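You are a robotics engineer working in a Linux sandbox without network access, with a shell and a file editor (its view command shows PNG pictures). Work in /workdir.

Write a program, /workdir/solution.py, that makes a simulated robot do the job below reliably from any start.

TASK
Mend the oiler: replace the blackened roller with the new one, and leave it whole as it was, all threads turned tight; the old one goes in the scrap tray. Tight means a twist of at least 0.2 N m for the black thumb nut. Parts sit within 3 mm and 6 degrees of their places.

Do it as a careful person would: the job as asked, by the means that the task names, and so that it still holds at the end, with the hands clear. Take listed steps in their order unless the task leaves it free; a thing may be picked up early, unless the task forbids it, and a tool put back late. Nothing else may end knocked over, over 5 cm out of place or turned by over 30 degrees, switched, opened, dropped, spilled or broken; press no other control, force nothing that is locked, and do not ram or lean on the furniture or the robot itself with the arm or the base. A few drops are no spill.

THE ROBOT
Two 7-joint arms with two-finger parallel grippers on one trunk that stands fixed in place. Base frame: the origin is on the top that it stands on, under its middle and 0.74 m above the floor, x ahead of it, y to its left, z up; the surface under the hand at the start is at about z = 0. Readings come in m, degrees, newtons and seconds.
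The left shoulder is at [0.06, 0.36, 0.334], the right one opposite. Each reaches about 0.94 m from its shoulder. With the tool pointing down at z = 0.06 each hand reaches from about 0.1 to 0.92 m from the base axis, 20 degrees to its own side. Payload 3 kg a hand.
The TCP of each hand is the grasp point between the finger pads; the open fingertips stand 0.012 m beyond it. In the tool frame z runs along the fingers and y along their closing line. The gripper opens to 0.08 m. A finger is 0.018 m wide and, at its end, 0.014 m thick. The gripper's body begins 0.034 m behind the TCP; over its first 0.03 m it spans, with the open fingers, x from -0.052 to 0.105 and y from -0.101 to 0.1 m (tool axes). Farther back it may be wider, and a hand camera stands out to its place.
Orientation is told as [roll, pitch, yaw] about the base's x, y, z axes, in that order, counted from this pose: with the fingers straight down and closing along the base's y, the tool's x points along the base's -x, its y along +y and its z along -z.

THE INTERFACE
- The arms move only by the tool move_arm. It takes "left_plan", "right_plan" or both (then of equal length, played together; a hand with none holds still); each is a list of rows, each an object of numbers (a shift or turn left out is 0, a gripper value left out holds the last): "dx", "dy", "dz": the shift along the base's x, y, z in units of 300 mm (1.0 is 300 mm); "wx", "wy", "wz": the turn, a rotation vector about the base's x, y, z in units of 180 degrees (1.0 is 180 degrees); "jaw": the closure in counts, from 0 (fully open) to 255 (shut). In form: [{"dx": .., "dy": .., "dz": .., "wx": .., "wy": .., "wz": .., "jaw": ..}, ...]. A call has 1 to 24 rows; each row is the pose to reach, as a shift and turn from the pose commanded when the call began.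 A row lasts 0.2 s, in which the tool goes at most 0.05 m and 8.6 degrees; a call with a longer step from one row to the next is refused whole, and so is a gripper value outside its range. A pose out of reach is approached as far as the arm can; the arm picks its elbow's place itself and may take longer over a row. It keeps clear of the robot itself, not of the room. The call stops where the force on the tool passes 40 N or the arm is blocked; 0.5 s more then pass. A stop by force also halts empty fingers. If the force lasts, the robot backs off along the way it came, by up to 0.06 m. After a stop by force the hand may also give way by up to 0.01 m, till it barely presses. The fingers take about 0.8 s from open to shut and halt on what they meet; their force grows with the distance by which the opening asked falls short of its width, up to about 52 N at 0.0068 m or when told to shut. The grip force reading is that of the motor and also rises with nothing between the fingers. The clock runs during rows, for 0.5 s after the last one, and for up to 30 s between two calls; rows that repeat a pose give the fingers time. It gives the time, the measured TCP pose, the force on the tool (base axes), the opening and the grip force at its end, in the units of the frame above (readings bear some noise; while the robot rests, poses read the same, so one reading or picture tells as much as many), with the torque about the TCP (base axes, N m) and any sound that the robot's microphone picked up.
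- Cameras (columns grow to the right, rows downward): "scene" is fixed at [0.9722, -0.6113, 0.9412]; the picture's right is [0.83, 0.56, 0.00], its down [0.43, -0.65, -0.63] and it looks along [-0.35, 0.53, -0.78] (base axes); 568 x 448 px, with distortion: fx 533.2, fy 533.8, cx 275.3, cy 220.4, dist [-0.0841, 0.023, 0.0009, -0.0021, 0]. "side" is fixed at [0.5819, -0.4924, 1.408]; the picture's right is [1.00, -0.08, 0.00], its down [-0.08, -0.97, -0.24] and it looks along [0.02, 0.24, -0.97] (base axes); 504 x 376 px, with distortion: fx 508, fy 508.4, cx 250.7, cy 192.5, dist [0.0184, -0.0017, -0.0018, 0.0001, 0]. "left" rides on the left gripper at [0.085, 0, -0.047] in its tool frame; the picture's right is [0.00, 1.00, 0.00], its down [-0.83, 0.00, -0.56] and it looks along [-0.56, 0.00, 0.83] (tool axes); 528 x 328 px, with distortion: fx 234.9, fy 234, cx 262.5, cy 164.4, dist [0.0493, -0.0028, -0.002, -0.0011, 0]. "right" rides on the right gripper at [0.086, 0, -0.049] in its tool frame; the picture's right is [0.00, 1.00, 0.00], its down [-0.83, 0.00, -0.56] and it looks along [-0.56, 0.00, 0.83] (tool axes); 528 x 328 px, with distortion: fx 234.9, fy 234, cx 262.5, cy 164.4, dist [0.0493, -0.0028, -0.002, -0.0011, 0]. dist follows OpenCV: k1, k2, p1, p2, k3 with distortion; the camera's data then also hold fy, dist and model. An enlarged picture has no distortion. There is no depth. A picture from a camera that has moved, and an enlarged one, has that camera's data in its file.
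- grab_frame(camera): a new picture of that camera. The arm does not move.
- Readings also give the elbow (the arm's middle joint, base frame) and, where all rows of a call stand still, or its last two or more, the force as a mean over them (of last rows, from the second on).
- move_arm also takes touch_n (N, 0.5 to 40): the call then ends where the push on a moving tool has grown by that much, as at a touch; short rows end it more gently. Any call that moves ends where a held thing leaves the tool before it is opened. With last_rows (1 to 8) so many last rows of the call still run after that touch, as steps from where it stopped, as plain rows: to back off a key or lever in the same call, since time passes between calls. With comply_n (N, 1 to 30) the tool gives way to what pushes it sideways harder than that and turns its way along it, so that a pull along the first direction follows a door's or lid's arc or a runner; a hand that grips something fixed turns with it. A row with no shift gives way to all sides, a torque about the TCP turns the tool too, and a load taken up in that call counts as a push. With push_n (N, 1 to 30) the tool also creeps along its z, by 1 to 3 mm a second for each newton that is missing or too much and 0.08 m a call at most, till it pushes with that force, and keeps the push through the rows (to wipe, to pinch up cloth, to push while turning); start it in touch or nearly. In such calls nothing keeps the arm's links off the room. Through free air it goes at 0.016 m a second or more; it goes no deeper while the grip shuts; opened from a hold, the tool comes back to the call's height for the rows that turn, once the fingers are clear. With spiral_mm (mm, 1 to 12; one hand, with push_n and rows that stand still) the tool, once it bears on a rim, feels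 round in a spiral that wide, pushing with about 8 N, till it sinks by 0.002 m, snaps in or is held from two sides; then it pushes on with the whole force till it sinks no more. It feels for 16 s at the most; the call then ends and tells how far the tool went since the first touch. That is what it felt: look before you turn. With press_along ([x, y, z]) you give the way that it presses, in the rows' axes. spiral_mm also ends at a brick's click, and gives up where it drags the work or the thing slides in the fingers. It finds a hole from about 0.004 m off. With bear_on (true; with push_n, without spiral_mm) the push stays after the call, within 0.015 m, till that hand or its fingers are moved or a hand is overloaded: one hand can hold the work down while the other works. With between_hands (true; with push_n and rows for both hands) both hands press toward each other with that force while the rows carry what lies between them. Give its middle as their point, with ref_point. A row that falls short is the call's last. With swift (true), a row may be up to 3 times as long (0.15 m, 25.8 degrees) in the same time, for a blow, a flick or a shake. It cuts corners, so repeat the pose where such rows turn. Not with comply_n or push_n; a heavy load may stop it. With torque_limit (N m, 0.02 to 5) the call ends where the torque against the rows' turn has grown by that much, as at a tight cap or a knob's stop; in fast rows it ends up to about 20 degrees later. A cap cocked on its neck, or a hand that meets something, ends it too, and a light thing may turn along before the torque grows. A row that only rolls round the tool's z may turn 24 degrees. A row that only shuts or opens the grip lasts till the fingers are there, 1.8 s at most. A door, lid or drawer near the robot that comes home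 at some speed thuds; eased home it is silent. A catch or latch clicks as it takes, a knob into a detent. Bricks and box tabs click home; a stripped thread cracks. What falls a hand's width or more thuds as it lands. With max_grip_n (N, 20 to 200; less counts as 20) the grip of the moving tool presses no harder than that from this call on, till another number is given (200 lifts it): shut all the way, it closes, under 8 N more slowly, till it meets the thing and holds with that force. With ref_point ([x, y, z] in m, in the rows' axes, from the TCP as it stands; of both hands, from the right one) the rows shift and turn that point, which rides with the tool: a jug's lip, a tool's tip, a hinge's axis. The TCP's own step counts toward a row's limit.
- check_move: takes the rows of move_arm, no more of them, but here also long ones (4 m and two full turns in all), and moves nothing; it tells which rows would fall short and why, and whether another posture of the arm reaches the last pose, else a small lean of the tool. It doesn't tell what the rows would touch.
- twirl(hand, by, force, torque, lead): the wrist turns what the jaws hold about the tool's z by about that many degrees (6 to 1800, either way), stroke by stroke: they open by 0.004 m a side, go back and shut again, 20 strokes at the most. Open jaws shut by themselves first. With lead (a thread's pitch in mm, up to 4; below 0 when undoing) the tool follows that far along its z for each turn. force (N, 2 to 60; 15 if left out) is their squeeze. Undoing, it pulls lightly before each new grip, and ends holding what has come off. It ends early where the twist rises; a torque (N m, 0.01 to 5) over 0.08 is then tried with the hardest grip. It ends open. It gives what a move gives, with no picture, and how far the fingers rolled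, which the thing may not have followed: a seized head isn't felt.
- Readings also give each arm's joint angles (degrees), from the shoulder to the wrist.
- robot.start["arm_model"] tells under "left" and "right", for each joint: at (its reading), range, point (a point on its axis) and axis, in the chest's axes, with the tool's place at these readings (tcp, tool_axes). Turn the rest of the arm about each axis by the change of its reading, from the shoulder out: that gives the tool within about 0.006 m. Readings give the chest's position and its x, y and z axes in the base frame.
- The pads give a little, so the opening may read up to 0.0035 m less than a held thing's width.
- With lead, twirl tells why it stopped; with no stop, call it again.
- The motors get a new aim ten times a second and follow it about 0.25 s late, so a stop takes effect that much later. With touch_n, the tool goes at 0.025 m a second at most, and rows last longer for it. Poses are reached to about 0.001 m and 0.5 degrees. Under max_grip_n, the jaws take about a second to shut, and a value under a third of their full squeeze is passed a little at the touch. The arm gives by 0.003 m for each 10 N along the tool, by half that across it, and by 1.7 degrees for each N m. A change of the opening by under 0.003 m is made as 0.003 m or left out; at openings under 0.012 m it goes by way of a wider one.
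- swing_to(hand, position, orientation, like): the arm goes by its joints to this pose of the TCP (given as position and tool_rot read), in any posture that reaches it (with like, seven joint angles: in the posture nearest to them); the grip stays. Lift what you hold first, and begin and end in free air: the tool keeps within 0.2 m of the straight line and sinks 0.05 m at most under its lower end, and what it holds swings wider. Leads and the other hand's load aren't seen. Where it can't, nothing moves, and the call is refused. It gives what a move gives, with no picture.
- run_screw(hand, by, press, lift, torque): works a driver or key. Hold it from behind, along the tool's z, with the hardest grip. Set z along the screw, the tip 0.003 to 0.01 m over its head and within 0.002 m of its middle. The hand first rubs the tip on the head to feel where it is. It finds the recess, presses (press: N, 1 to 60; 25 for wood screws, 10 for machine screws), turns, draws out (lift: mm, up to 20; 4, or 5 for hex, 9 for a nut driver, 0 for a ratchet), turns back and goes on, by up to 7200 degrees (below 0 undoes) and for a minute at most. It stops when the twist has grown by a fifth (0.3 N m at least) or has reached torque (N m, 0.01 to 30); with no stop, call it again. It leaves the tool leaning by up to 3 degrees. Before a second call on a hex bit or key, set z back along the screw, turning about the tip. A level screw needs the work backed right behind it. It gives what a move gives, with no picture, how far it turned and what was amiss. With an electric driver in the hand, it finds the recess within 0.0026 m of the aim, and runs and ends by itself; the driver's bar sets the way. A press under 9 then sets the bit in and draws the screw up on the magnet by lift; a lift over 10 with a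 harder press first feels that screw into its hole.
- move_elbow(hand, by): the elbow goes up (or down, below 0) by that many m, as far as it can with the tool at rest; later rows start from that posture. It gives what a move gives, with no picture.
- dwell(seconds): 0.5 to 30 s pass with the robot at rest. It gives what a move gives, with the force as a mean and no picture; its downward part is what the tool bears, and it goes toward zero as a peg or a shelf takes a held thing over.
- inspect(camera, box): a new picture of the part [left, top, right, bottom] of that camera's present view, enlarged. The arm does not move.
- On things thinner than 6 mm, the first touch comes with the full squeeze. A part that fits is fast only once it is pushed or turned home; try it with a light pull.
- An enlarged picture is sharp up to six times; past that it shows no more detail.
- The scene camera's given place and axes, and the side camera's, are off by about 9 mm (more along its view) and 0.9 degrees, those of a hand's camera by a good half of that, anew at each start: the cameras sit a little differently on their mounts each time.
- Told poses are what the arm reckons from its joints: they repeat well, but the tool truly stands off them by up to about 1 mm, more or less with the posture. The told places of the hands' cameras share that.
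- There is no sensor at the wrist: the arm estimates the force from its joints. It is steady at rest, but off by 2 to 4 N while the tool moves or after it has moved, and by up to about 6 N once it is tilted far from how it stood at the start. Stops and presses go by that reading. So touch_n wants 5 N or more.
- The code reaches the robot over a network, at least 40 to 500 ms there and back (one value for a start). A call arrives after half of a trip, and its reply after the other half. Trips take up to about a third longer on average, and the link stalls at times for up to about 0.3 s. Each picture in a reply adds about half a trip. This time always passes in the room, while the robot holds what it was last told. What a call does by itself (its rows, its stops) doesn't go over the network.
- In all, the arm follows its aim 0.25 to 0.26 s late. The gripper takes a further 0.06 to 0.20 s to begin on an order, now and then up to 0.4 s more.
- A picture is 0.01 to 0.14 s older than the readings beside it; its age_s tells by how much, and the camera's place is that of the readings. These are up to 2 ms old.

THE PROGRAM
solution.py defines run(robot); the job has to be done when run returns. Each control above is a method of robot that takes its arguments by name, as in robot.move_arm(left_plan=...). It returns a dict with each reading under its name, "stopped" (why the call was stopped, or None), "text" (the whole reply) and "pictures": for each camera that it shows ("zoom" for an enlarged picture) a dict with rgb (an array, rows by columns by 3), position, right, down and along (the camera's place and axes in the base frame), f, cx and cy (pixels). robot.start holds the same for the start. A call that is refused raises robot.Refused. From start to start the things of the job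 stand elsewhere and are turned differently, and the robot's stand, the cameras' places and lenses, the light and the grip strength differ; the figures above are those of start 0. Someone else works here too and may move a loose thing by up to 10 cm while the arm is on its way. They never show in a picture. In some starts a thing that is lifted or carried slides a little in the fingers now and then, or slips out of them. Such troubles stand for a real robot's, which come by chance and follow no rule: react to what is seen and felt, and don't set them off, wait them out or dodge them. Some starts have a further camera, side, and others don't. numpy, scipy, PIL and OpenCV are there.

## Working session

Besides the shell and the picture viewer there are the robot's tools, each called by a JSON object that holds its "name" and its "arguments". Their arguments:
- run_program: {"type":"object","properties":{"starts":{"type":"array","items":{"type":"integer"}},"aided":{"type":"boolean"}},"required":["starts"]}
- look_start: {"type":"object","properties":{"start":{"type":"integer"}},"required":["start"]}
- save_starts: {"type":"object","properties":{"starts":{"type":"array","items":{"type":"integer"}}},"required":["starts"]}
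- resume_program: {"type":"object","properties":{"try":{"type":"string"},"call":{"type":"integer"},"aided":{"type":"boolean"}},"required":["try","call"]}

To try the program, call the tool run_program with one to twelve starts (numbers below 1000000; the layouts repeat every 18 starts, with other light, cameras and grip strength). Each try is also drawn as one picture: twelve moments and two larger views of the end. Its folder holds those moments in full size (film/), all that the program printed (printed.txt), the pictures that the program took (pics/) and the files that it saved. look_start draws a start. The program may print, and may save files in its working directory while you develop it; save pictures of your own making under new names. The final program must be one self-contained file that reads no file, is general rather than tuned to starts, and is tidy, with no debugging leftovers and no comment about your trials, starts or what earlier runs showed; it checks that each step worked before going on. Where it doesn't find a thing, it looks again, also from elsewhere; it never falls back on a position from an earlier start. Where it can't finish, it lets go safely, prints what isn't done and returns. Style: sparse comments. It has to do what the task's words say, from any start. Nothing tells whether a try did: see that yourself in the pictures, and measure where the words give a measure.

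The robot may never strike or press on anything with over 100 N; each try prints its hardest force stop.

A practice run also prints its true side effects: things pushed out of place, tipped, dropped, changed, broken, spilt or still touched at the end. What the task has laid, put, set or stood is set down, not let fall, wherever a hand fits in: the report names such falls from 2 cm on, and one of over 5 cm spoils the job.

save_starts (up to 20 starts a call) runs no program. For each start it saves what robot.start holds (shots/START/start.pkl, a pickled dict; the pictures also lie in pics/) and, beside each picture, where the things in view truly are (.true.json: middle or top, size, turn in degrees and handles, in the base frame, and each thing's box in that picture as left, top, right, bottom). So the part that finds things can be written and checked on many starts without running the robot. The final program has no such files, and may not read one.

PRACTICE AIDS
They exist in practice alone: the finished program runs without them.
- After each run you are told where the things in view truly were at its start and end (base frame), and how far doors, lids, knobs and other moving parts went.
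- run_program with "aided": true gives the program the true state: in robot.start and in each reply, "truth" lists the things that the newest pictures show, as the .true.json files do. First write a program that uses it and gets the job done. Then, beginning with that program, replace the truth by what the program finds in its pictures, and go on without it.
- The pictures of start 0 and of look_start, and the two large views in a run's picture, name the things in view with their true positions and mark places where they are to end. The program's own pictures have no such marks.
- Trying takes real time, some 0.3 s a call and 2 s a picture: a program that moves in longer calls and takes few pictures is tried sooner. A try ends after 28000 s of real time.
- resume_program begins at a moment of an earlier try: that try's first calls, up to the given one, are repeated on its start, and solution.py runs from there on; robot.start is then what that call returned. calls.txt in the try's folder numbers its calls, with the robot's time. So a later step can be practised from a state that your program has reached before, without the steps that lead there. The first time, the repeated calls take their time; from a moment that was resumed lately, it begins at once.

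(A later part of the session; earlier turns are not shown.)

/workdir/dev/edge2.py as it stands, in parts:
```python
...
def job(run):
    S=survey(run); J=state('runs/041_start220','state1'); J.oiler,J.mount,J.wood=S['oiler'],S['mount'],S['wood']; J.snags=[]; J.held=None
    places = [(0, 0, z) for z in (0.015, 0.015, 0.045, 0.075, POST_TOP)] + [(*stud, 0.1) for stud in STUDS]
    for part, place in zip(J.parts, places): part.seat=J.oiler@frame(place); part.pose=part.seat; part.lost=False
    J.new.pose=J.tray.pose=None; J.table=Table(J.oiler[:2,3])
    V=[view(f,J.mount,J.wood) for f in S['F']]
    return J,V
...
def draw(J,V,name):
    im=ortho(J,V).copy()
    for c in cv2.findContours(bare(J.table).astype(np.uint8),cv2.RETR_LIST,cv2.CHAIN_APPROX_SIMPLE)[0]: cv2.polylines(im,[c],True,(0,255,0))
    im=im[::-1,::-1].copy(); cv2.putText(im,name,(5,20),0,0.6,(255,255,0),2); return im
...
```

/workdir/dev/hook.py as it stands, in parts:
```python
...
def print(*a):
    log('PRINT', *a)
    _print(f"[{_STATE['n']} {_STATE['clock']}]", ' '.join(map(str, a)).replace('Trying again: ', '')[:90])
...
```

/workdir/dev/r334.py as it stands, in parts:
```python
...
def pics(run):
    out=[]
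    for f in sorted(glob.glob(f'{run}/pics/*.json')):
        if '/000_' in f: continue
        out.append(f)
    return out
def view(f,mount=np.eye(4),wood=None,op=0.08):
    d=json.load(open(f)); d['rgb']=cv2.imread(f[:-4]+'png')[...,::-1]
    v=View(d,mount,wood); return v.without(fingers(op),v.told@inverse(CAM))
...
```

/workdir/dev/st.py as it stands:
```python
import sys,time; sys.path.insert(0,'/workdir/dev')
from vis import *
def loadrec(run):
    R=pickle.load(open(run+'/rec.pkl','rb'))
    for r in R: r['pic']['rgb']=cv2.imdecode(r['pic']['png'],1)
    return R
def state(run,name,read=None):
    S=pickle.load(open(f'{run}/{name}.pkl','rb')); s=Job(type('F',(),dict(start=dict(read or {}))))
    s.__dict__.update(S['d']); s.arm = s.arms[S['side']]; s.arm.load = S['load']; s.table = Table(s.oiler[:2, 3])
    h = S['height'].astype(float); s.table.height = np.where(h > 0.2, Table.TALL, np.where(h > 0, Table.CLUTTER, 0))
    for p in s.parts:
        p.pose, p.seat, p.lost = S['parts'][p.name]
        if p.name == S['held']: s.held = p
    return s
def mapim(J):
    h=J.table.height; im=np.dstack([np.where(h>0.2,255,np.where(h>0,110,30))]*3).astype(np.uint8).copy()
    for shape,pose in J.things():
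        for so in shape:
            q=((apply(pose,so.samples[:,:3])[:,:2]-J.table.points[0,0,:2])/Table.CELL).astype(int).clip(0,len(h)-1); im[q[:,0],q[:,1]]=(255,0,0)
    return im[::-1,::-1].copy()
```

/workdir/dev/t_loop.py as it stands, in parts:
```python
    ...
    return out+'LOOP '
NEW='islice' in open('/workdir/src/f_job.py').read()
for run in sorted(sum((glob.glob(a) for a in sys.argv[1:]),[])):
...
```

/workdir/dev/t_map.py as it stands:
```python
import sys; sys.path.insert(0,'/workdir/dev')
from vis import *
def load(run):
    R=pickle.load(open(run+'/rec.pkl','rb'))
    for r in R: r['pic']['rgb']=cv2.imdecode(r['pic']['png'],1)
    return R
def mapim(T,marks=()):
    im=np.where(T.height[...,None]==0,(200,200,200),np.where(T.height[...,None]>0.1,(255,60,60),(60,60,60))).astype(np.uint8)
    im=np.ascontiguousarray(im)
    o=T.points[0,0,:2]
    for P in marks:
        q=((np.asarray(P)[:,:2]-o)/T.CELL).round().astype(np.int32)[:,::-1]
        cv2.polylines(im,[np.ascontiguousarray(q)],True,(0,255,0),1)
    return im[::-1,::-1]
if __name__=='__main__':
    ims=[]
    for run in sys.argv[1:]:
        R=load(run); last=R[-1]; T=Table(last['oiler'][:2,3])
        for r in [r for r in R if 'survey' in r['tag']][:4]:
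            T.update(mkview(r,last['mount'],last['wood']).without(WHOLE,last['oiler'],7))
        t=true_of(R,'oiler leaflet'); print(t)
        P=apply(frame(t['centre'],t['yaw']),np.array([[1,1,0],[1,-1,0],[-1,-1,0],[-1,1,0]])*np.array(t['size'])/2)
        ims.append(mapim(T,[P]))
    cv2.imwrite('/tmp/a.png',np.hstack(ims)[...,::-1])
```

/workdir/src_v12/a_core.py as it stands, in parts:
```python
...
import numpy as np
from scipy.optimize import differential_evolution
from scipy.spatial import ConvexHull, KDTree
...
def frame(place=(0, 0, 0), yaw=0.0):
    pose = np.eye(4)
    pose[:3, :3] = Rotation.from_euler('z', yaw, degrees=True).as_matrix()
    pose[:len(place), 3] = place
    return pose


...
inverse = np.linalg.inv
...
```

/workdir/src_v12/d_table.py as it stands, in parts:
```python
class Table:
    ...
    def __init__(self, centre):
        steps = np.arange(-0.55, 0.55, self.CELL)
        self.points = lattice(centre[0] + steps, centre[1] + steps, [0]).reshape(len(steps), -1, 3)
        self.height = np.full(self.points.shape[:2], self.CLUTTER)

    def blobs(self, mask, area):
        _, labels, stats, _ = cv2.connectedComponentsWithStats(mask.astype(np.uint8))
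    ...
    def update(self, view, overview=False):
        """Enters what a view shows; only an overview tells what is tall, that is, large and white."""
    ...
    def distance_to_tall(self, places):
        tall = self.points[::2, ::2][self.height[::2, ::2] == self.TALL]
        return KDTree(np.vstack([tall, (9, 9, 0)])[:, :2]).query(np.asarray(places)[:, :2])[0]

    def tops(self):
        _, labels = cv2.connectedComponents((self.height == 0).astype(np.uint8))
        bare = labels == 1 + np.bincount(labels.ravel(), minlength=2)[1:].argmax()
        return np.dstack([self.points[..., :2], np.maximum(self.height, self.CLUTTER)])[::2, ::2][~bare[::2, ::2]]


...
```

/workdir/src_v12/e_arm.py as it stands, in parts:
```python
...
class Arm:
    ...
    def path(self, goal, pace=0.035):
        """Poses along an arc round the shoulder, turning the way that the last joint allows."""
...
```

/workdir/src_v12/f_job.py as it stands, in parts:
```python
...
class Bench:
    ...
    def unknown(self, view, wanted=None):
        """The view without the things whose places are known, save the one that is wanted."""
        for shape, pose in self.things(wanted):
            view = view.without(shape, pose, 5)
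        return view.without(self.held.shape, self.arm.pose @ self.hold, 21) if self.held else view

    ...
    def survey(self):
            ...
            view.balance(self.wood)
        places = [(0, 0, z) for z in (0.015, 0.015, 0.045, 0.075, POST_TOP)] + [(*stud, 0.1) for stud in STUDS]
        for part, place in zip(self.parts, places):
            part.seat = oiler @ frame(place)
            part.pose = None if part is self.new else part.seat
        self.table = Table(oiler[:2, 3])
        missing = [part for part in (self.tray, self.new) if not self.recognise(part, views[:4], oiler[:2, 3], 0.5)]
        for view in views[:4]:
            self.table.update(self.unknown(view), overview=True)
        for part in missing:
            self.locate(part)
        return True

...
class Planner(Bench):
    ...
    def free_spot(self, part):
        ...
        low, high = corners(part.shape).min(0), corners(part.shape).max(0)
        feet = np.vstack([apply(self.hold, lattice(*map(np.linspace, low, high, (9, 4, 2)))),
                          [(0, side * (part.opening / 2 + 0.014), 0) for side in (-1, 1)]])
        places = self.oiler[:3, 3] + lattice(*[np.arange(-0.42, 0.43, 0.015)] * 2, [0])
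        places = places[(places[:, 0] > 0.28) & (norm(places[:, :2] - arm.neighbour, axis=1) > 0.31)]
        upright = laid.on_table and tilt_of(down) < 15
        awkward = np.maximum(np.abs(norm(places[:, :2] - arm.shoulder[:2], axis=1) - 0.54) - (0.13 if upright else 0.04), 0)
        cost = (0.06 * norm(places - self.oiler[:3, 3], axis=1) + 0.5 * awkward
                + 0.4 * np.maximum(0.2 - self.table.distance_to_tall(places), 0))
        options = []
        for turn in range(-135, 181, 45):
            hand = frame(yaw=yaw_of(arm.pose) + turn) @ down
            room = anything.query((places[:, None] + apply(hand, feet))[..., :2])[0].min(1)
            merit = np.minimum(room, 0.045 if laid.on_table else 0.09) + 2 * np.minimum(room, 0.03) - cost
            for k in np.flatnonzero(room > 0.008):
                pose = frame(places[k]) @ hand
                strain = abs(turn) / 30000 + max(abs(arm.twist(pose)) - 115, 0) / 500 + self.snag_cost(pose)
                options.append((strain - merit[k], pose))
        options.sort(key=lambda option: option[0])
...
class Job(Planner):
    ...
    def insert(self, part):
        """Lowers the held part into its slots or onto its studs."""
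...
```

View /tmp/a.png

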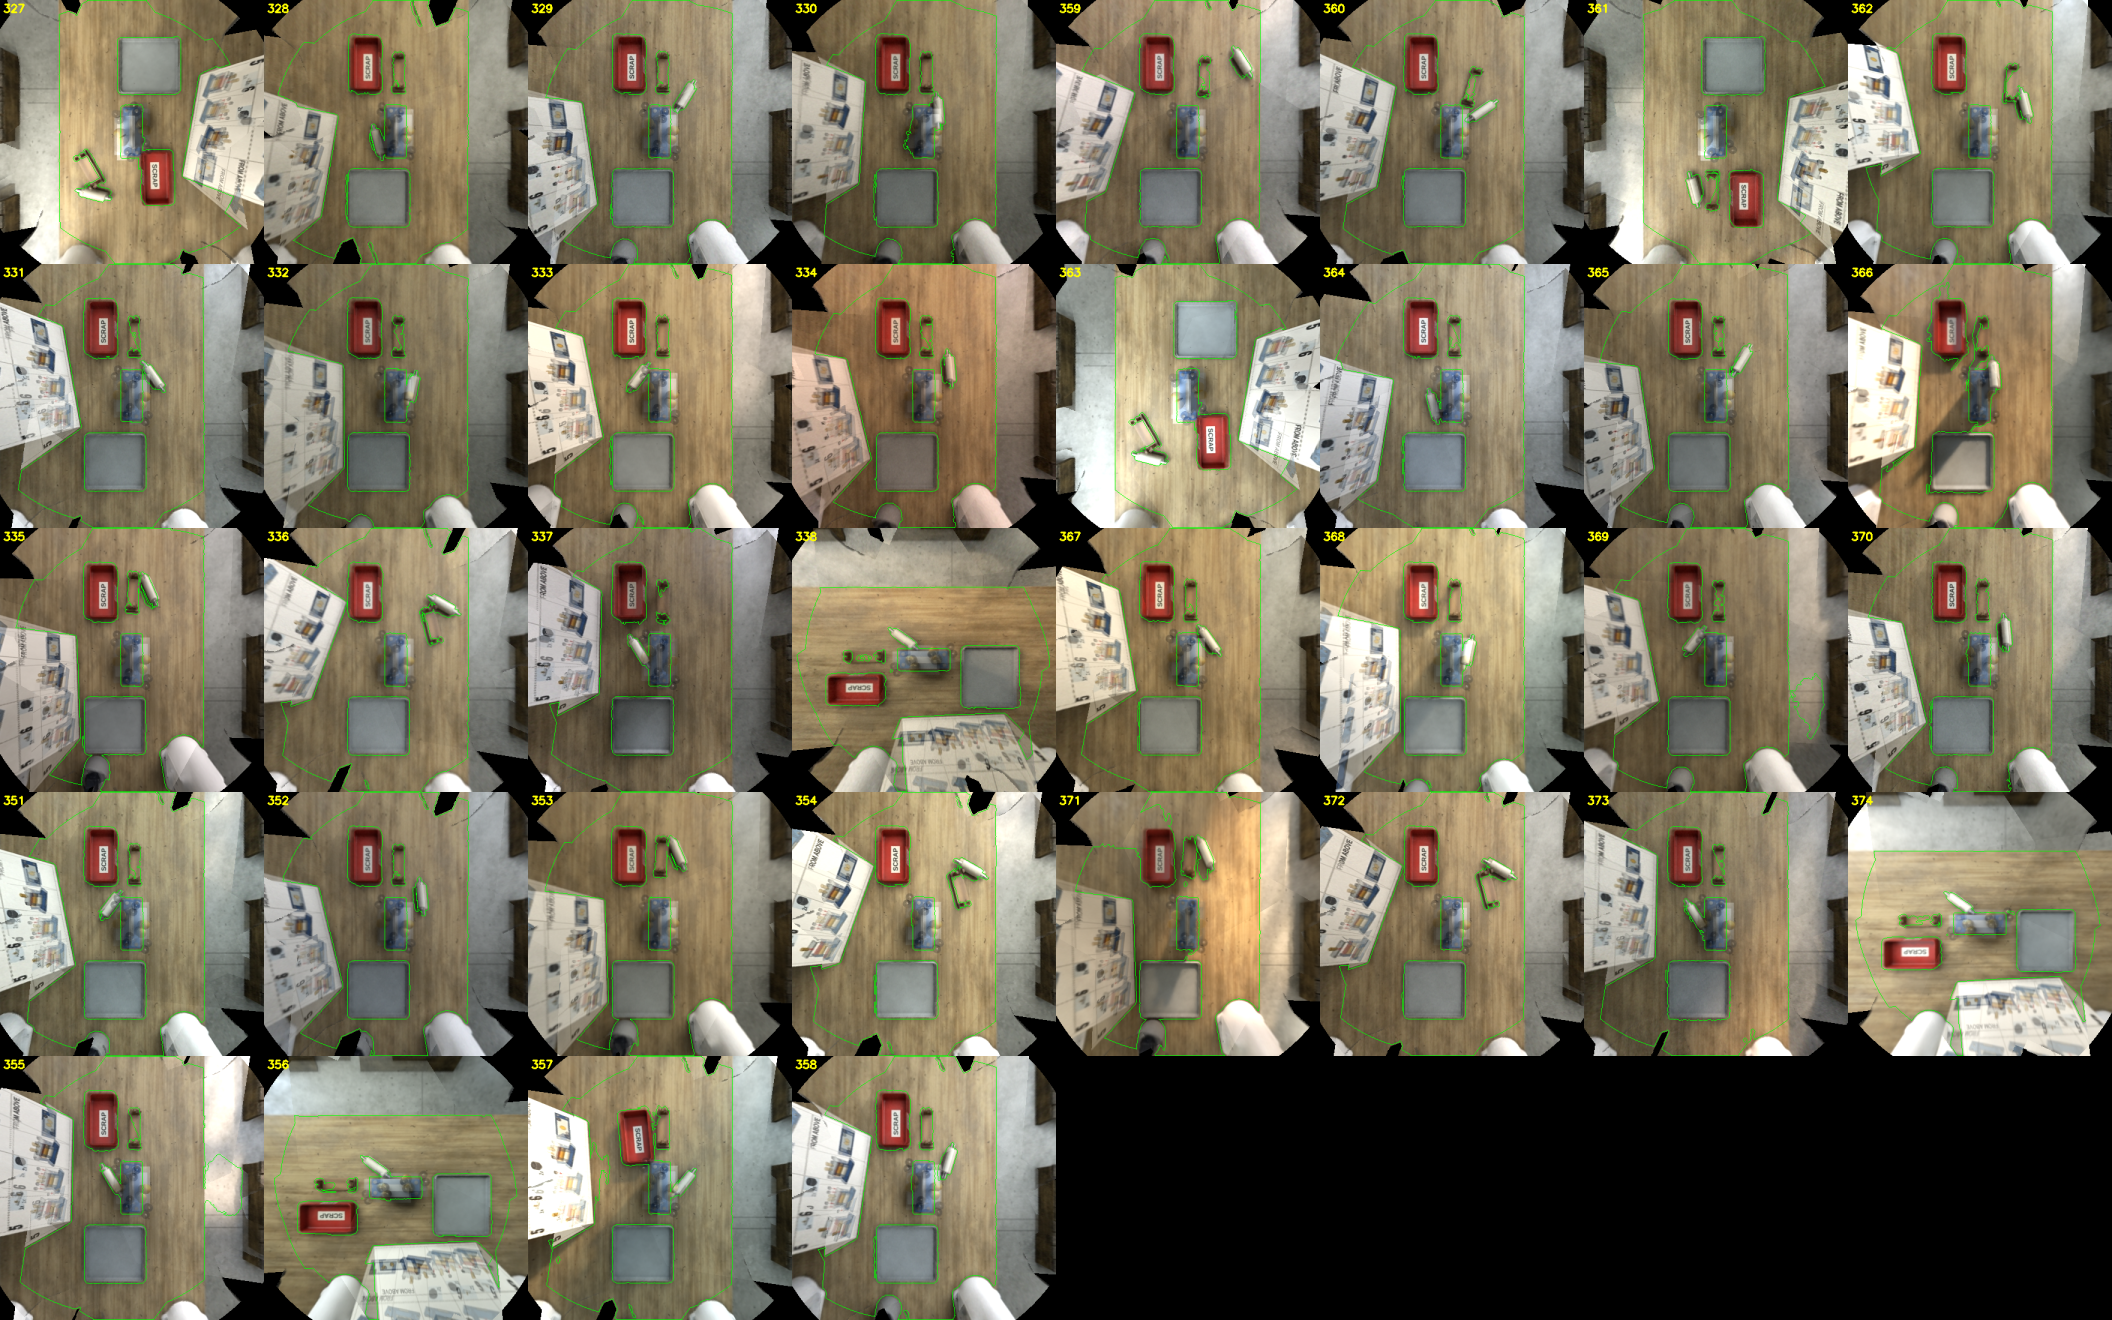

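```bash
cd /workdir; cp -r src src_v12_keep 2>/dev/null; diff -r src src_v12 && echo src-is-v12; rm -r src_v12_keep; cat dev/t_park.py | head -50; cat dev/hook.py; for r in runs/044_start322 runs/054_start367; do python3 - $r <<'E'
import sys; sys.path.insert(0,'/workdir/dev')
from r334 import *
for f in pics(sys.argv[1])[7:13]:
    print(f[-13:], (view(f).told@inverse(CAM))[:3,3].round(3))
E
done
```

```text
src-is-v12
import sys, time; sys.path.insert(0,'/workdir/dev')
from vis import *
from t_map import mapim
import t_map
CAL=pickle.load(open('/workdir/dev/cal.pkl','rb'))
class Fake:
    def __init__(s,start): s.start=start
def job_for(s):
    R=rec(s); h=R[-1]['hand']; J=Job(Fake(dict(R[0]['read']))); J.arm=J.arms[h]
    J.oiler,J.mount=CAL[s][:2]
    V=[mkview(r,J.mount) for r in R if r['tag'] in('high0','high1','high2','high3')]
    places = [(0, 0, z) for z in (0.015, 0.015, 0.045, 0.075, POST_TOP)] + [(*stud, 0.1) for stud in STUDS]
    for part, place in zip(J.parts, places):
        part.seat = J.oiler @ frame(place); part.pose = part.seat
    J.new.pose=None
    J.table=Table(J.oiler[:2,3])
    for p,n in((J.new,'new roller'),(J.tray,'scrap tray')):
        t=true_of(R,n); p.pose=frame(t['centre'][:2],t['yaw'])
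    for v in V: J.table.update(J.unknown(v))
    return J,R
def sethand(J,P):
    h=J.arm.side; J.arm.reading[h+'_position']=P[:3,3]; J.arm.reading[h+'_tool_rot']=Rotation.from_matrix(P[:3,:3]).as_euler('xyz',degrees=True)
def outline(part,pose):
    l,w=np.abs(np.vstack([s.corners for s in part.shape])[:,:2]).max(0)
    return apply(pose,[(l,w,0),(l,-w,0),(-l,-w,0),(-l,w,0)])
def gs(g): return f"{yaw_of(g):.0f}/{norm(g[:2,3])*1000:.0f}/{tilt_of(g):.0f}"
if __name__=='__main__':
  ims=[]
  for s in map(int,sys.argv[1:]):
    t0=time.time(); J,R=job_for(s); marks=[]; out=f'{s:2d} '
    def take(part,good):
        global out
        g=J.plan_grasp(part,good) if not(part in J.nuts and J.in_oiler(part)) else inverse(part.pose)@lifted(J.arm.twisted(part.seat[:3,3],135),part.grasp)
        m=J.margin(part.pose@g,part,J.obstacles(part.pose[:2,3],0.17,part))
        out+=f'{part.name[:3]}:{gs(g)},{m*1000:.0f} '
        sethand(J,at_height(part.pose@g,CARRY)); J.held,J.hold=part,inverse(g)
    def park(part):
        H=J.free_spot(part); part.pose=H@J.hold; J.held=None; sethand(J,at_height(H,CARRY)); marks.append(outline(part,part.pose))
    def put(part):
        global out
        for _ in range(3):
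            take(part,True); H,m=J.best_goal(part,J.hold,*J.goals(part)) if part not in J.nuts else (part.seat,1)
            if m>=0.001: out+=f'>{m*1000:.0f} '; part.pose=H@J.hold; J.held=None; return
            out+='RE '; park(part)
        out+='FAIL '
    for p in (*J.nuts,J.bridge,J.wick,J.upper): take(p,False); park(p)
    out=f'{s:2d} '
    for p in (J.old,J.new,J.upper,J.wick,J.bridge,*J.nuts): put(p)
    print(out,round(time.time()-t0)); ims.append(mapim(J.table,marks)[40:-40,60:-60])
  mont(ims,6,0.8)


# ======== development hook
import pickle as _pk, traceback as _tb, sys as _sys, warnings as _w; _w.simplefilter("ignore", UserWarning)
_print = print
_REC = []
_STATE = dict(n=0, clock=0, truth={}, last=None)
def log(*a):
    with open('log.txt', 'a') as f: _print(*a, file=f)
def print(*a):
    log('PRINT', *a)
    _print(f"[{_STATE['n']} {_STATE['clock']}]", ' '.join(map(str, a)).replace('Trying again: ', '')[:90])
def _fmt(P): return np.r_[P[:3,3]*1000, Rotation.from_matrix(P[:3,:3]).as_euler('xyz',degrees=True)].round(1).tolist()
def _where():
    return '>'.join(f.name for f in _tb.extract_stack()[:-2] if f.name[0] != '_' and (hasattr(Job, f.name) or hasattr(Arm, f.name))).replace('persist>','').replace('>play','')
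class _Proxy:
    def __init__(s, robot): s.r = robot; s.start = robot.start; s.Refused = robot.Refused
    def __getattr__(s, name):
        def call(**kw):
            r = getattr(s.r, name)(**kw); _STATE['n'] += 1; _STATE['clock'] = r.get('clock') or _STATE['clock']
            h = kw.get('camera') or kw.get('hand') or ('left' if 'left_plan' in kw else 'right' if 'right_plan' in kw else _STATE['last']); _STATE['last'] = h
            extra = [l[:150] for l in r['text'].split('\n') if any(w in l.lower() for w in ('sound', 'heard', 'short', 'microph', 'spiral', 'felt'))]
            if name == 'grab_frame': log(_STATE['n'], 'LOOK', _where())
            else: log(_STATE['n'], r.get('clock'), _where(), r.get(h+'_position'), r.get(h+'_tool_rot'), 'F', r.get(h+'_ft_force'), 'Tz', r.get(h+'_ft_torque',[0]*3)[2], 'op', r.get(h+'_opening'), r.get(h+'_finger_force'), 'J', [round(x) for x in r.get(h+'_joint angles',[])], ('STOP ' + r['stopped'][:160]) if r['stopped'] else '', *extra)
            if name == 'grab_frame':
                pic = dict(r['pictures'][h]); pic['png'] = cv2.imencode('.png', np.ascontiguousarray(pic.pop('rgb')))[1]
                J = _STATE['job']
                _REC.append(dict(n=_STATE['n'], tag=_where(), pic=pic, truth=r.get('truth'), hand=h, read={k: v for k, v in J.arm.reading.items() if k.startswith(h)}, mount=J.mount, wood=J.wood, oiler=J.oiler, held=J.held and J.held.name, hold=J.hold, poses={p.name: p.pose for p in J.parts}))
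                for t in r.get('truth') or []:
                    if 'centre' in t and 'nut' not in t['name']:
                        old = _STATE['truth'].get(t['name']); _STATE['truth'][t['name']] = t
                        if old and norm(np.subtract(old['centre'], t['centre'])) > 0.004 and any(w in t['name'] for w in ('tray', 'rest', 'leaflet')): log('   MOVED', t['name'], old['centre'], t['centre'])
                _STATE['now'] = r.get('truth') or []
            return r
        return call
def _err(part, pose):
    key = {'yellow roller': 'yellow upper', 'wick bar': 'wick'}.get(part.name, 'nut' if 'nut' in part.name else part.name)
    ts = [t for t in _STATE.get('now', []) if key in t['name'] and 'centre' in t]
    if not ts or pose is None: return ()
    t = min(ts, key=lambda t: norm(np.subtract(t['centre'][:2], pose[:2,3])))
    c = apply(pose, (0, 0, t['size'][2]/2))
    return 'err', ((c - t['centre']) @ pose[:3,:3] * 1000).round(1).tolist(), round(float(wrap(yaw_of(pose)-t['yaw'], 180)), 1), 'true', t['centre'], t['tilt']
_fit = fit
def fit(views, shape, guess, spread, tries=3):
    p, q = _fit(views, shape, guess, spread, tries)
    if _sys._getframe(1).f_code.co_name not in ('find', '<listcomp>', '<genexpr>', 'identify'):
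        part = _sys._getframe(1).f_locals.get('part')
        log('   FIT', _sys._getframe(1).f_code.co_name, part and part.name, round(q, 2), 'delta', _fmt(inverse(guess) @ p), *(isinstance(part, Part) and _err(part, p) or ()))
    return p, q
_find = find
def find(view, part, *a):
    out = list(_find(view, part, *a))
    log('   FIND', part.name, [(_fmt(p)[:3], round(float(q), 2)) for p, q in out], *(out and _err(part, max(out, key=lambda x: x[1])[0]) or ()))
    return out
_identify = identify
def identify(views, part, *a):
    p, q = _identify(views, part, *a); log('   IDENT', part.name, round(q, 2), _fmt(p), 'tilt', round(tilt_of(p)), *_err(part, p)); return p, q
_calibrate = calibrate
def calibrate(*a):
    o = _calibrate(*a); log('   CAL', _fmt(o[0]), _fmt(o[1]), round(o[2], 2)); return o
def _wrap(cls, name, after):
    old = getattr(cls, name)
    def _new(s, *a):
        before = getattr(s, 'hold', None); out = old(s, *a); after(s, out, before, *a); return out
    setattr(cls, name, _new)
_wrap(Bench, 'check_hold', lambda s, o, b: log('   HOLD', s.held.name, 'SAME' if b is s.hold else _fmt(s.hold @ inverse(b)), *_err(s.held, s.arm.pose @ s.hold)))
_wrap(Planner, 'plan_grasp', lambda s, o, b, part, *a: log('   GRASP', part.name, _fmt(o), 'hand', _fmt(part.pose @ o)))
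_wrap(Arm, 'resistance', lambda s, o, b, op: log('   TWIST', op, o.mean().round(2), o[-3:].mean().round(2)))
_wrap(Bench, '__init__', lambda s, *a: _STATE.update(job=s))
_run = run
def run(robot):
    try: _run(_Proxy(robot))
    except Exception: _print(_tb.format_exc()[-500:]); log(_tb.format_exc())
    finally:
        _pk.dump(_REC, open('rec.pkl', 'wb')); _print('end', _STATE['n'], _STATE['clock'])
def _dump(s, name):
    d = {k: v for k, v in s.__dict__.items() if k in ('oiler', 'wood', 'mount', 'snags', 'hold')}
    _pk.dump(dict(d=d, side=s.arm.side, load=s.arm.load, held=s.held and s.held.name, height=s.table.height.astype(np.float16), parts={p.name: (p.pose, p.seat, p.lost) for p in s.parts}), open(name, 'wb'))
_persist = Job.persist
def _persist2(s, step, part):
    k = [(f.__name__, p) for _, f, p in s.steps()].index((step.__name__, part))
    if k < _STATE.get('skip', 0): return
    log('STEP', k, part.name, step.__name__, 'call', _STATE['n']); _dump(s, f'state{k}.pkl'); _STATE['step'] = k
    try: return _persist(s, step, part)
    except Exception as e:
        _dump(s, 'stateF.pkl'); isinstance(e, Failure) or (_print(_tb.format_exc()[-500:]), log(_tb.format_exc())); raise
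Job.persist = _persist2
_locate = Bench.locate
def _locate2(s, part):
    log('LOCATE', part.name, 'call', _STATE['n']); _dump(s, f"stateL{_STATE['n']}.pkl"); return _locate(s, part)
Bench.locate = _locate2
def _load(s, path):
    S = _pk.load(open(path, 'rb')); s.__dict__.update(S['d']); s.arm = s.arms[S['side']]; s.arm.load = S['load']; s.table = Table(s.oiler[:2, 3])
    h = S['height'].astype(float); s.table.height = np.where(h > 0.2, Table.TALL, np.where(h > 0, Table.CLUTTER, 0))
    for p in s.parts:
        p.pose, p.seat, p.lost = S['parts'][p.name]
        if p.name == S['held']: s.held = p
def _resume(path, step):
    _STATE['skip'] = step; Job.prepare = lambda s: _load(s, path)
_wrap(Planner, 'plan_shove', lambda s, o, b, part, *a: log('   SHOVE', part.name, o and (_fmt(o[0]), o[1].round(3).tolist())))
_wrap(Planner, 'plan_tipping', lambda s, o, b, part: o is None or log('   TIP', _fmt(o)))
25_right.json [ 0.483 -0.118  0.21 ]
27_right.json [ 0.46  -0.141  0.211]
68_right.json [ 0.47  -0.222  0.21 ]
70_right.json [ 0.469 -0.223  0.21 ]
73_right.json [ 0.469 -0.223  0.21 ]
75_right.json [ 0.468 -0.223  0.21 ]
24_right.json [ 0.584 -0.13   0.211]
26_right.json [ 0.559 -0.149  0.21 ]
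64_right.json [ 0.556 -0.265  0.211]
66_right.json [ 0.555 -0.265  0.211]
69_right.json [ 0.555 -0.266  0.21 ]
71_right.json [ 0.555 -0.265  0.211]
```

```bash
cd /workdir; python3 - <<'E'
import re
p='src/d_table.py'; s=open(p).read()
s=s.replace("""        self.height = np.full(self.points.shape[:2], self.CLUTTER)
""","""        self.height = np.full(self.points.shape[:2], self.CLUTTER)
        self.outward, self.edge = np.zeros(3), 1.0
""")
s=s.replace("""    def tops(self):
        _, labels = cv2.connectedComponents((self.height == 0).astype(np.uint8))
        bare = labels == 1 + np.bincount(labels.ravel(), minlength=2)[1:].argmax()
        return np.dstack([self.points[..., :2], np.maximum(self.height, self.CLUTTER)])[::2, ::2][~bare[::2, ::2]]
""",'''    def distance_to_edge(self, places):
        return self.edge - places @ self.outward

    def bare(self):
        """The largest stretch of bare table."""
        _, labels = cv2.connectedComponents(((self.height == 0) & (self.distance_to_edge(self.points) > 0)).astype(np.uint8))
        return labels == 1 + np.bincount(labels.ravel(), minlength=2)[1:].argmax()

    def find_edge(self):
        """Finds the table's edge as a long straight bound of the bare stretch, since the floor may look like wood."""
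        bare, centre = self.bare(), self.points.mean((0, 1))
        bounds = self.points[bare & (cv2.erode(bare.astype(np.uint8), np.ones((3, 3))) == 0)]
        bounds = bounds[self.distance_to_tall(bounds) > 0.02] - centre
        ways, spans = [frame(yaw=yaw)[:3, 0] for yaw in np.arange(0, 360, 0.5)], np.arange(0.18, 0.5, 0.005)
        votes = np.array([np.histogram(bounds @ way, spans)[0] for way in ways])
        k, n = np.unravel_index(votes.argmax(), votes.shape)
        beyond = (self.points - centre) @ ways[k] - spans[n]
        if votes[k, n] * self.CELL > 0.3 and bare[(beyond > 0.01) & (beyond < 0.06)].mean() < 0.45:
            self.outward, self.edge = ways[k], spans[n] + centre @ ways[k]

    def tops(self):
        return np.dstack([self.points[..., :2], np.maximum(self.height, self.CLUTTER)])[::2, ::2][~self.bare()[::2, ::2]]
''')
open(p,'w').write(s)
p='src/f_job.py'; s=open(p).read()
s=s.replace("""            self.table.update(self.unknown(view), overview=True)
""","""            self.table.update(self.unknown(view), overview=True)
        self.table.find_edge()
""")
s=s.replace("""                + 0.4 * np.maximum(0.2 - self.table.distance_to_tall(places), 0))
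""","""                + 0.4 * np.maximum(0.2 - self.table.distance_to_tall(places), 0)
                + 0.3 * np.maximum(0.12 - self.table.distance_to_edge(places), 0))
""")
open(p,'w').write(s)
E
diff -r src_v12 src | grep -c '^[<>]'; head -12 dev/vis.py; awk 'length>125' src/*.py
```

```text
29
import sys; sys.path.insert(0,'/workdir/dev')
from data import *
import glob as _g
for _f in sorted(_g.glob('/workdir/src/[a-z]_*.py')): exec(compile(open(_f).read(),_f,'exec'))
def hand_of(read,h):
    P=frame(read[h+'_position']); P[:3,:3]=Rotation.from_euler('xyz',read[h+'_tool_rot'],degrees=True).as_matrix(); return P
def mkview(r,mount=np.eye(4),wood=None):
    v=View(r['pic'],mount,wood); h=r['hand']; v.hand=hand_of(r['read'],h); return v.without(fingers(r['read'][h+'_opening']),v.hand)
def draw(v,items,S=2,crop=None):
    im=cv2.resize(v.rgb*(0.6+0.4*v.usable[...,None]),None,fx=S,fy=S,interpolation=cv2.INTER_CUBIC).clip(0,255).astype(np.uint8); allp=[]
    for shape,pose in items:
        p,_=contour(shape,apply(inverse(pose),v.pose[:3,3]),1); q=((v.project(apply(pose,p))+0.5)*S-0.5).round().astype(int); allp.append(q)
```

```bash
cd /workdir; cat > dev/edge3.py <<'E'
import sys; sys.path.insert(0,'/workdir/dev')
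from edge2 import *
runs=sorted(d for r in sys.argv[1:] for d in glob.glob(f'runs/{r}*')); ims=[]
for run in runs:
    J,V=job(run)
    for v in V[:4]: J.table.update(J.unknown(v),overview=True)
    T=J.table; b0=T.bare(); t0=time.time(); T.find_edge(); dt=time.time()-t0
    d=T.distance_to_edge(T.points)
    bounds=b0&(cv2.erode(b0.astype(np.uint8),np.ones((3,3)))==0)
    print(run[-3:],'yaw',round(np.degrees(np.arctan2(T.outward[1],T.outward[0])),1),'from oiler',T.distance_to_edge(J.oiler[:3,3]).round(3),'len',round((bounds&(d<=0)&(d>-0.005)).sum()*T.CELL,2),'beyond',b0[(d<-0.01)&(d>-0.06)].mean().round(2),round(dt,2),end=' | ' if len(ims)%2==0 else '\n')
    ims.append(draw(J,V,run[-3:]) if run[-3:] in ('355','369','385','338') else None)
cv2.imwrite('/tmp/a.png',np.hstack([i for i in ims if i is not None])[...,::-1])
E
python3 dev/edge3.py 046 053 054 058
```

```text
327 yaw 90.0 from oiler 0.299 len 0.88 beyond 0.0 0.03 | 328 yaw -90.0 from oiler 0.301 len 0.56 beyond 0.0 0.04
329 yaw -90.5 from oiler 0.296 len 0.71 beyond 0.0 0.03 | 330 yaw -90.5 from oiler 0.296 len 0.65 beyond 0.0 0.03
331 yaw -90.0 from oiler 0.296 len 0.75 beyond 0.0 0.04 | 332 yaw -90.0 from oiler 0.296 len 0.76 beyond 0.0 0.03
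333 yaw 0.0 from oiler 1.0 len 0.0 beyond nan 0.03 | 334 yaw -90.0 from oiler 0.296 len 0.72 beyond 0.0 0.03
335 yaw -90.0 from oiler 0.296 len 0.73 beyond 0.0 0.03 | 336 yaw -90.0 from oiler 0.301 len 0.78 beyond 0.0 0.04
337 yaw -90.0 from oiler 0.296 len 0.7 beyond 0.0 0.04 | 338 yaw 0.0 from oiler 0.299 len 0.9 beyond 0.0 0.04
351 yaw -90.0 from oiler 0.301 len 0.9 beyond 0.0 0.04 | 352 yaw -90.5 from oiler 0.296 len 0.71 beyond 0.0 0.04
353 yaw -90.5 from oiler 0.296 len 0.58 beyond 0.0 0.04 | 354 yaw -90.0 from oiler 0.296 len 0.82 beyond 0.0 0.04
355 yaw -90.5 from oiler 0.301 len 0.47 beyond 0.17 0.04 | 356 yaw 0.0 from oiler 0.299 len 0.75 beyond 0.0 0.04
357 yaw -90.0 from oiler 0.301 len 0.71 beyond 0.0 0.04 | 358 yaw -90.0 from oiler 0.301 len 0.72 beyond 0.0 0.04
359 yaw -90.0 from oiler 0.296 len 0.62 beyond 0.0 0.04 | 360 yaw -90.0 from oiler 0.301 len 0.54 beyond 0.0 0.04
361 yaw 90.5 from oiler 0.294 len 0.51 beyond 0.0 0.04 | 362 yaw -90.5 from oiler 0.296 len 0.63 beyond 0.0 0.04
363 yaw 90.0 from oiler 0.299 len 0.92 beyond 0.0 0.04 | 364 yaw -90.5 from oiler 0.296 len 0.59 beyond 0.0 0.04
365 yaw -89.5 from oiler 0.301 len 0.54 beyond 0.0 0.04 | 366 yaw -90.0 from oiler 0.296 len 0.88 beyond 0.0 0.04
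367 yaw -90.0 from oiler 0.301 len 0.74 beyond 0.0 0.04 | 368 yaw -90.0 from oiler 0.301 len 0.71 beyond 0.0 0.04
369 yaw 0.0 from oiler 1.0 len 0.0 beyond nan 0.04 | 370 yaw -90.0 from oiler 0.301 len 0.58 beyond 0.0 0.04
371 yaw -90.5 from oiler 0.296 len 0.73 beyond 0.0 0.04 | 372 yaw -90.0 from oiler 0.301 len 0.8 beyond 0.0 0.04
373 yaw -90.0 from oiler 0.301 len 0.71 beyond 0.0 0.04 | 374 yaw 0.0 from oiler 0.299 len 0.87 beyond 0.0 0.04
375 yaw -90.5 from oiler 0.296 len 0.66 beyond 0.0 0.04 | 376 yaw -90.0 from oiler 0.296 len 0.67 beyond 0.0 0.04
377 yaw -89.5 from oiler 0.296 len 0.58 beyond 0.0 0.04 | 378 yaw -90.0 from oiler 0.296 len 0.74 beyond 0.0 0.04
379 yaw 90.0 from oiler 0.299 len 0.78 beyond 0.0 0.04 | 380 yaw -90.0 from oiler 0.301 len 0.63 beyond 0.0 0.04
381 yaw 90.0 from oiler 0.299 len 0.7 beyond 0.0 0.04 | 382 yaw -90.5 from oiler 0.296 len 0.75 beyond 0.0 0.04
383 yaw -90.0 from oiler 0.301 len 0.59 beyond 0.0 0.04 | 384 yaw -90.0 from oiler 0.296 len 0.56 beyond 0.0 0.04
385 yaw -90.0 from oiler 0.301 len 0.62 beyond 0.27 0.04 | 386 yaw -89.5 from oiler 0.296 len 0.49 beyond 0.0 0.04/workdir/dev/edge3.py:10: RuntimeWarning: Mean of empty slice.
  print(run[-3:],'yaw',round(np.degrees(np.arctan2(T.outward[1],T.outward[0])),1),'from oiler',T.distance_to_edge(J.oiler[:3,3]).round(3),'len',round((bounds&(d<=0)&(d>-0.005)).sum()*T.CELL,2),'beyond',b0[(d<-0.01)&(d>-0.06)].mean().round(2),round(dt,2),end=' | ' if len(ims)%2==0 else '\n')
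numpy/_core/_methods.py:144: RuntimeWarning: invalid value encountered in scalar divide
  ret = ret.dtype.type(ret / rcount)
```

View /tmp/a.png

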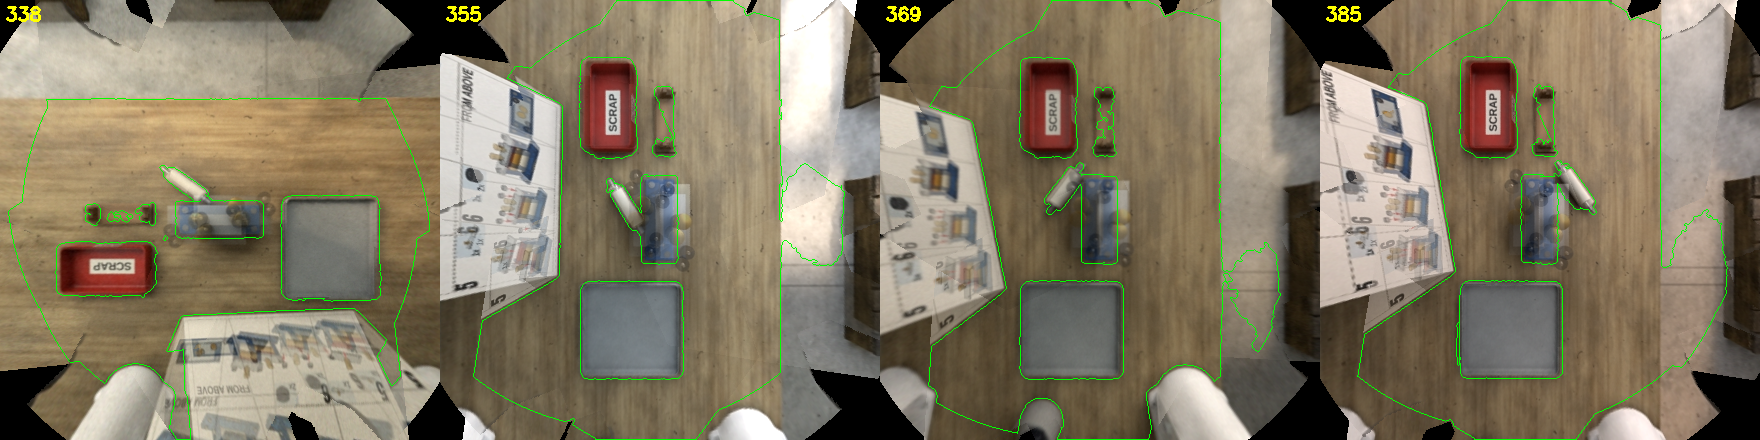

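```bash
cd /workdir; cat > dev/edge4.py <<'E'
import sys; sys.path.insert(0,'/workdir/dev')
import edge2
from edge2 import *
edge2.bare=lambda T:T.bare()
ims=[];maps=[]
for s in sys.argv[1:]:
    run=sorted(glob.glob(f'runs/*_start{s}'))[0]
    J,V=job(run)
    for v in V[:4]: J.table.update(J.unknown(v),overview=True)
    J.table.find_edge(); ims.append(draw(J,V,s)); maps.append(mapim(J))
cv2.imwrite('/tmp/a.png',np.vstack([np.hstack(ims),np.hstack(maps)])[...,::-1])
E
python3 dev/edge4.py 333 369 355 385
```

```text
(no output)
```

View /tmp/a.png

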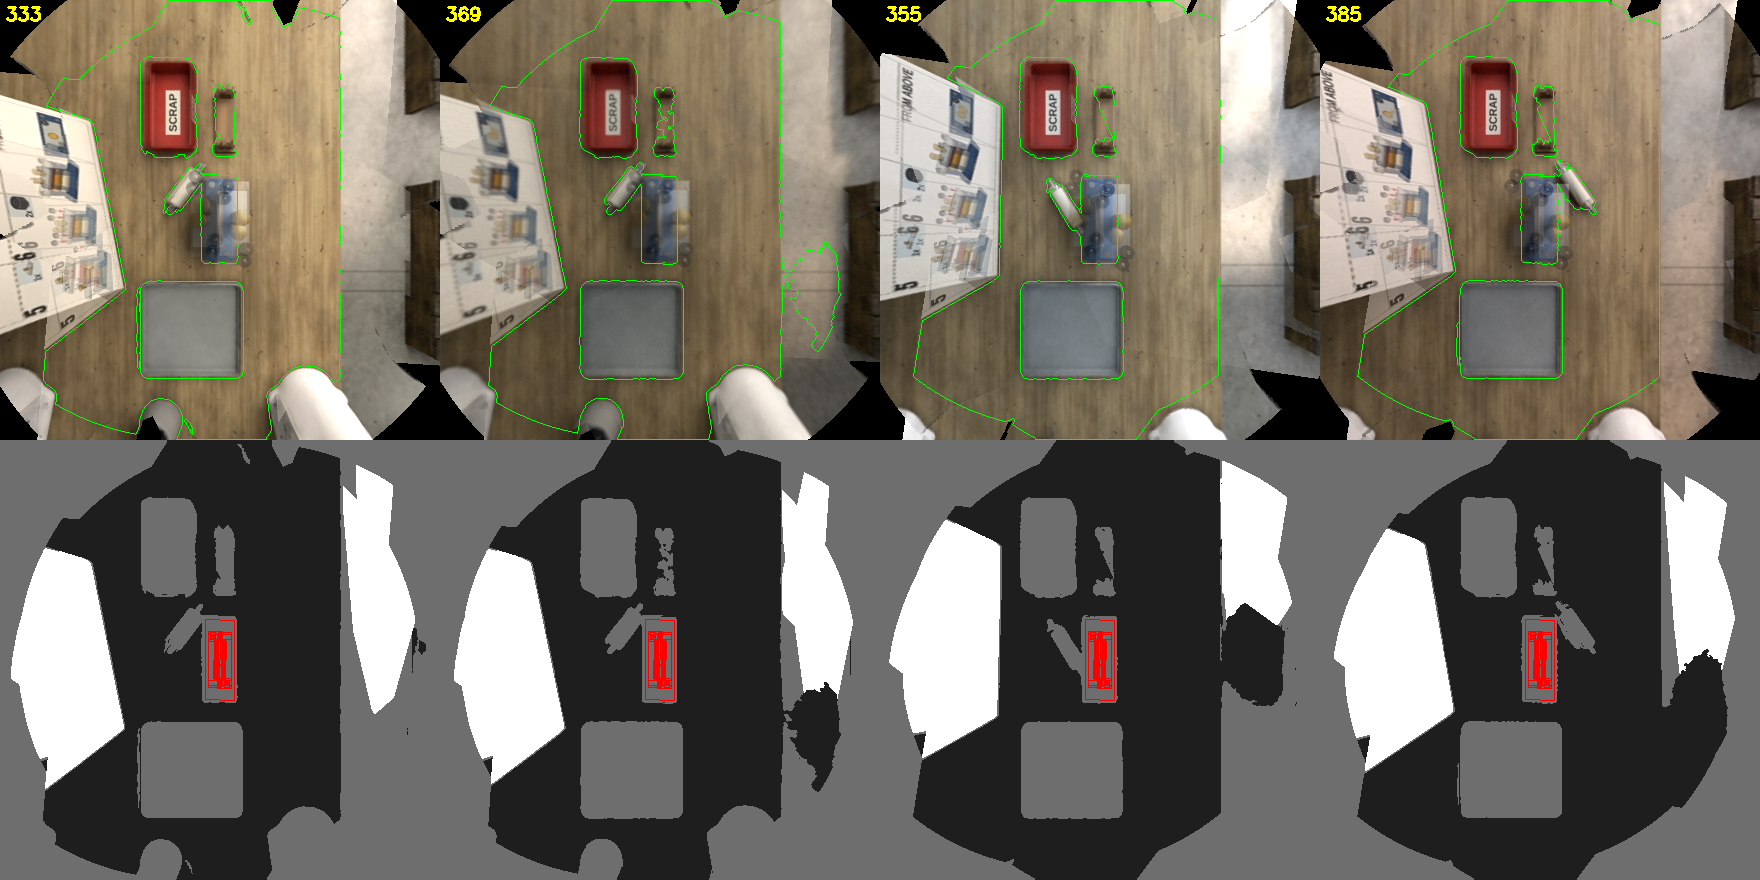

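```bash
cd /workdir; python3 - <<'E'
p='src/d_table.py'; s=open(p).read()
a=s.index("    def bare(self):"); b=s.index("    def tops(self):")
s=s[:a]+'''    def bare(self):
        """The largest stretch of bare table."""
        labels, _ = label((self.height == 0) & (self.distance_to_edge(self.points) > 0), np.ones((3, 3)))
        return labels == 1 + np.bincount(labels.ravel(), minlength=2)[1:].argmax()

    def find_edge(self):
        """Finds the table's edge as a long straight bound of the bare stretch, since the floor may look like wood."""
        bare, centre = self.bare(), self.points.mean((0, 1))
        bounds = self.points[bare & ~binary_erosion(bare)] - centre
        ways, spans = [frame(yaw=yaw)[:3, 0] for yaw in np.arange(0, 360, 0.5)], np.arange(0.18, 0.5, self.CELL)
        votes = np.array([np.convolve(np.histogram(bounds @ way, spans)[0], np.ones(3), 'valid') for way in ways])
        k, n = np.unravel_index(votes.argmax(), votes.shape)
        if votes[k, n] * self.CELL > 0.5:
            self.outward, self.edge = ways[k], spans[n] + centre @ ways[k]

'''+s[b:]
open(p,'w').write(s)
p='src/a_core.py'; s=open(p).read()
s=s.replace("from scipy.optimize import","from scipy.ndimage import binary_erosion, label\nfrom scipy.optimize import")
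open(p,'w').write(s)
E
grep -n "label\b" src/*.py; cat > dev/edge3.py <<'E'
import sys; sys.path.insert(0,'/workdir/dev')
from edge2 import *
runs=sorted(d for r in sys.argv[1:] for d in glob.glob(f'runs/{r}*'))
for i,run in enumerate(runs):
    J,V=job(run)
    for v in V[:4]: J.table.update(J.unknown(v),overview=True)
    T=J.table; b0=T.bare(); T.find_edge()
    c=T.points.mean((0,1)); B=T.points[b0&~binary_erosion(b0)]
    def best(B):
        return max(np.convolve(np.histogram((B-c)@frame(yaw=y)[:3,0],np.arange(0.18,0.5,T.CELL))[0],np.ones(3),'valid').max() for y in np.arange(0,360,0.5))*T.CELL
    print(run[-3:],f"{np.degrees(np.arctan2(T.outward[1],T.outward[0])):6.1f} {T.distance_to_edge(J.oiler[:3,3]):.3f} len {best(B):.2f} other {best(B[np.abs(T.distance_to_edge(B))>0.02]):.2f}",end=' | ' if i%3<2 else '\n')
E
python3 dev/edge3.py 046 053 054 058
```

```text
src/a_core.py:9:from scipy.ndimage import binary_erosion, label
src/d_table.py:47:        labels, _ = label((self.height == 0) & (self.distance_to_edge(self.points) > 0), np.ones((3, 3)))
327   90.0 0.296 len 0.90 other 0.44 | 328  -90.0 0.296 len 0.92 other 0.52 | 329  -90.0 0.296 len 0.89 other 0.51
330  -90.0 0.296 len 0.88 other 0.45 | 331  -90.0 0.296 len 0.89 other 0.49 | 332  -90.0 0.296 len 0.89 other 0.45
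333  -90.0 0.296 len 0.91 other 0.55 | 334  -90.0 0.296 len 0.88 other 0.48 | 335  -90.0 0.296 len 0.88 other 0.51
336  -90.0 0.296 len 0.93 other 0.49 | 337  -90.0 0.296 len 0.88 other 0.45 | 338    0.0 0.296 len 0.86 other 0.45
351  -90.0 0.296 len 0.92 other 0.49 | 352  -90.0 0.296 len 0.93 other 0.48 | 353  -90.0 0.296 len 0.88 other 0.50
354  -90.0 0.296 len 0.91 other 0.55 | 355  -90.0 0.299 len 0.88 other 0.45 | 356    0.0 0.296 len 0.83 other 0.45
357  -90.0 0.296 len 0.91 other 0.33 | 358  -90.0 0.296 len 0.92 other 0.53 | 359  -90.0 0.296 len 0.91 other 0.47
360  -90.0 0.296 len 0.89 other 0.49 | 361   90.0 0.296 len 0.87 other 0.45 | 362  -90.0 0.296 len 0.91 other 0.47
363   90.0 0.296 len 0.90 other 0.44 | 364  -90.0 0.296 len 0.90 other 0.51 | 365  -89.5 0.299 len 0.90 other 0.48
366  -90.0 0.294 len 0.88 other 0.45 | 367  -90.0 0.296 len 0.90 other 0.51 | 368  -90.0 0.296 len 0.90 other 0.48
369  -90.0 0.301 len 0.76 other 0.49 | 370  -90.5 0.296 len 0.90 other 0.51 | 371  -90.5 0.296 len 0.87 other 0.48
372  -90.0 0.296 len 0.89 other 0.49 | 373  -90.0 0.299 len 0.91 other 0.49 | 374    0.0 0.296 len 0.85 other 0.45
375  -90.0 0.296 len 0.90 other 0.45 | 376  -90.0 0.296 len 0.90 other 0.53 | 377  -90.0 0.296 len 0.90 other 0.48
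378  -90.0 0.296 len 0.90 other 0.49 | 379   90.0 0.296 len 0.90 other 0.45 | 380  -90.0 0.296 len 0.90 other 0.60
381   90.0 0.296 len 0.86 other 0.44 | 382  -90.0 0.296 len 0.92 other 0.50 | 383  -90.0 0.299 len 0.91 other 0.48
384  -90.0 0.296 len 0.92 other 0.46 | 385  -90.0 0.299 len 0.61 other 0.48 | 386  -90.0 0.296 len 0.92 other 0.46
```

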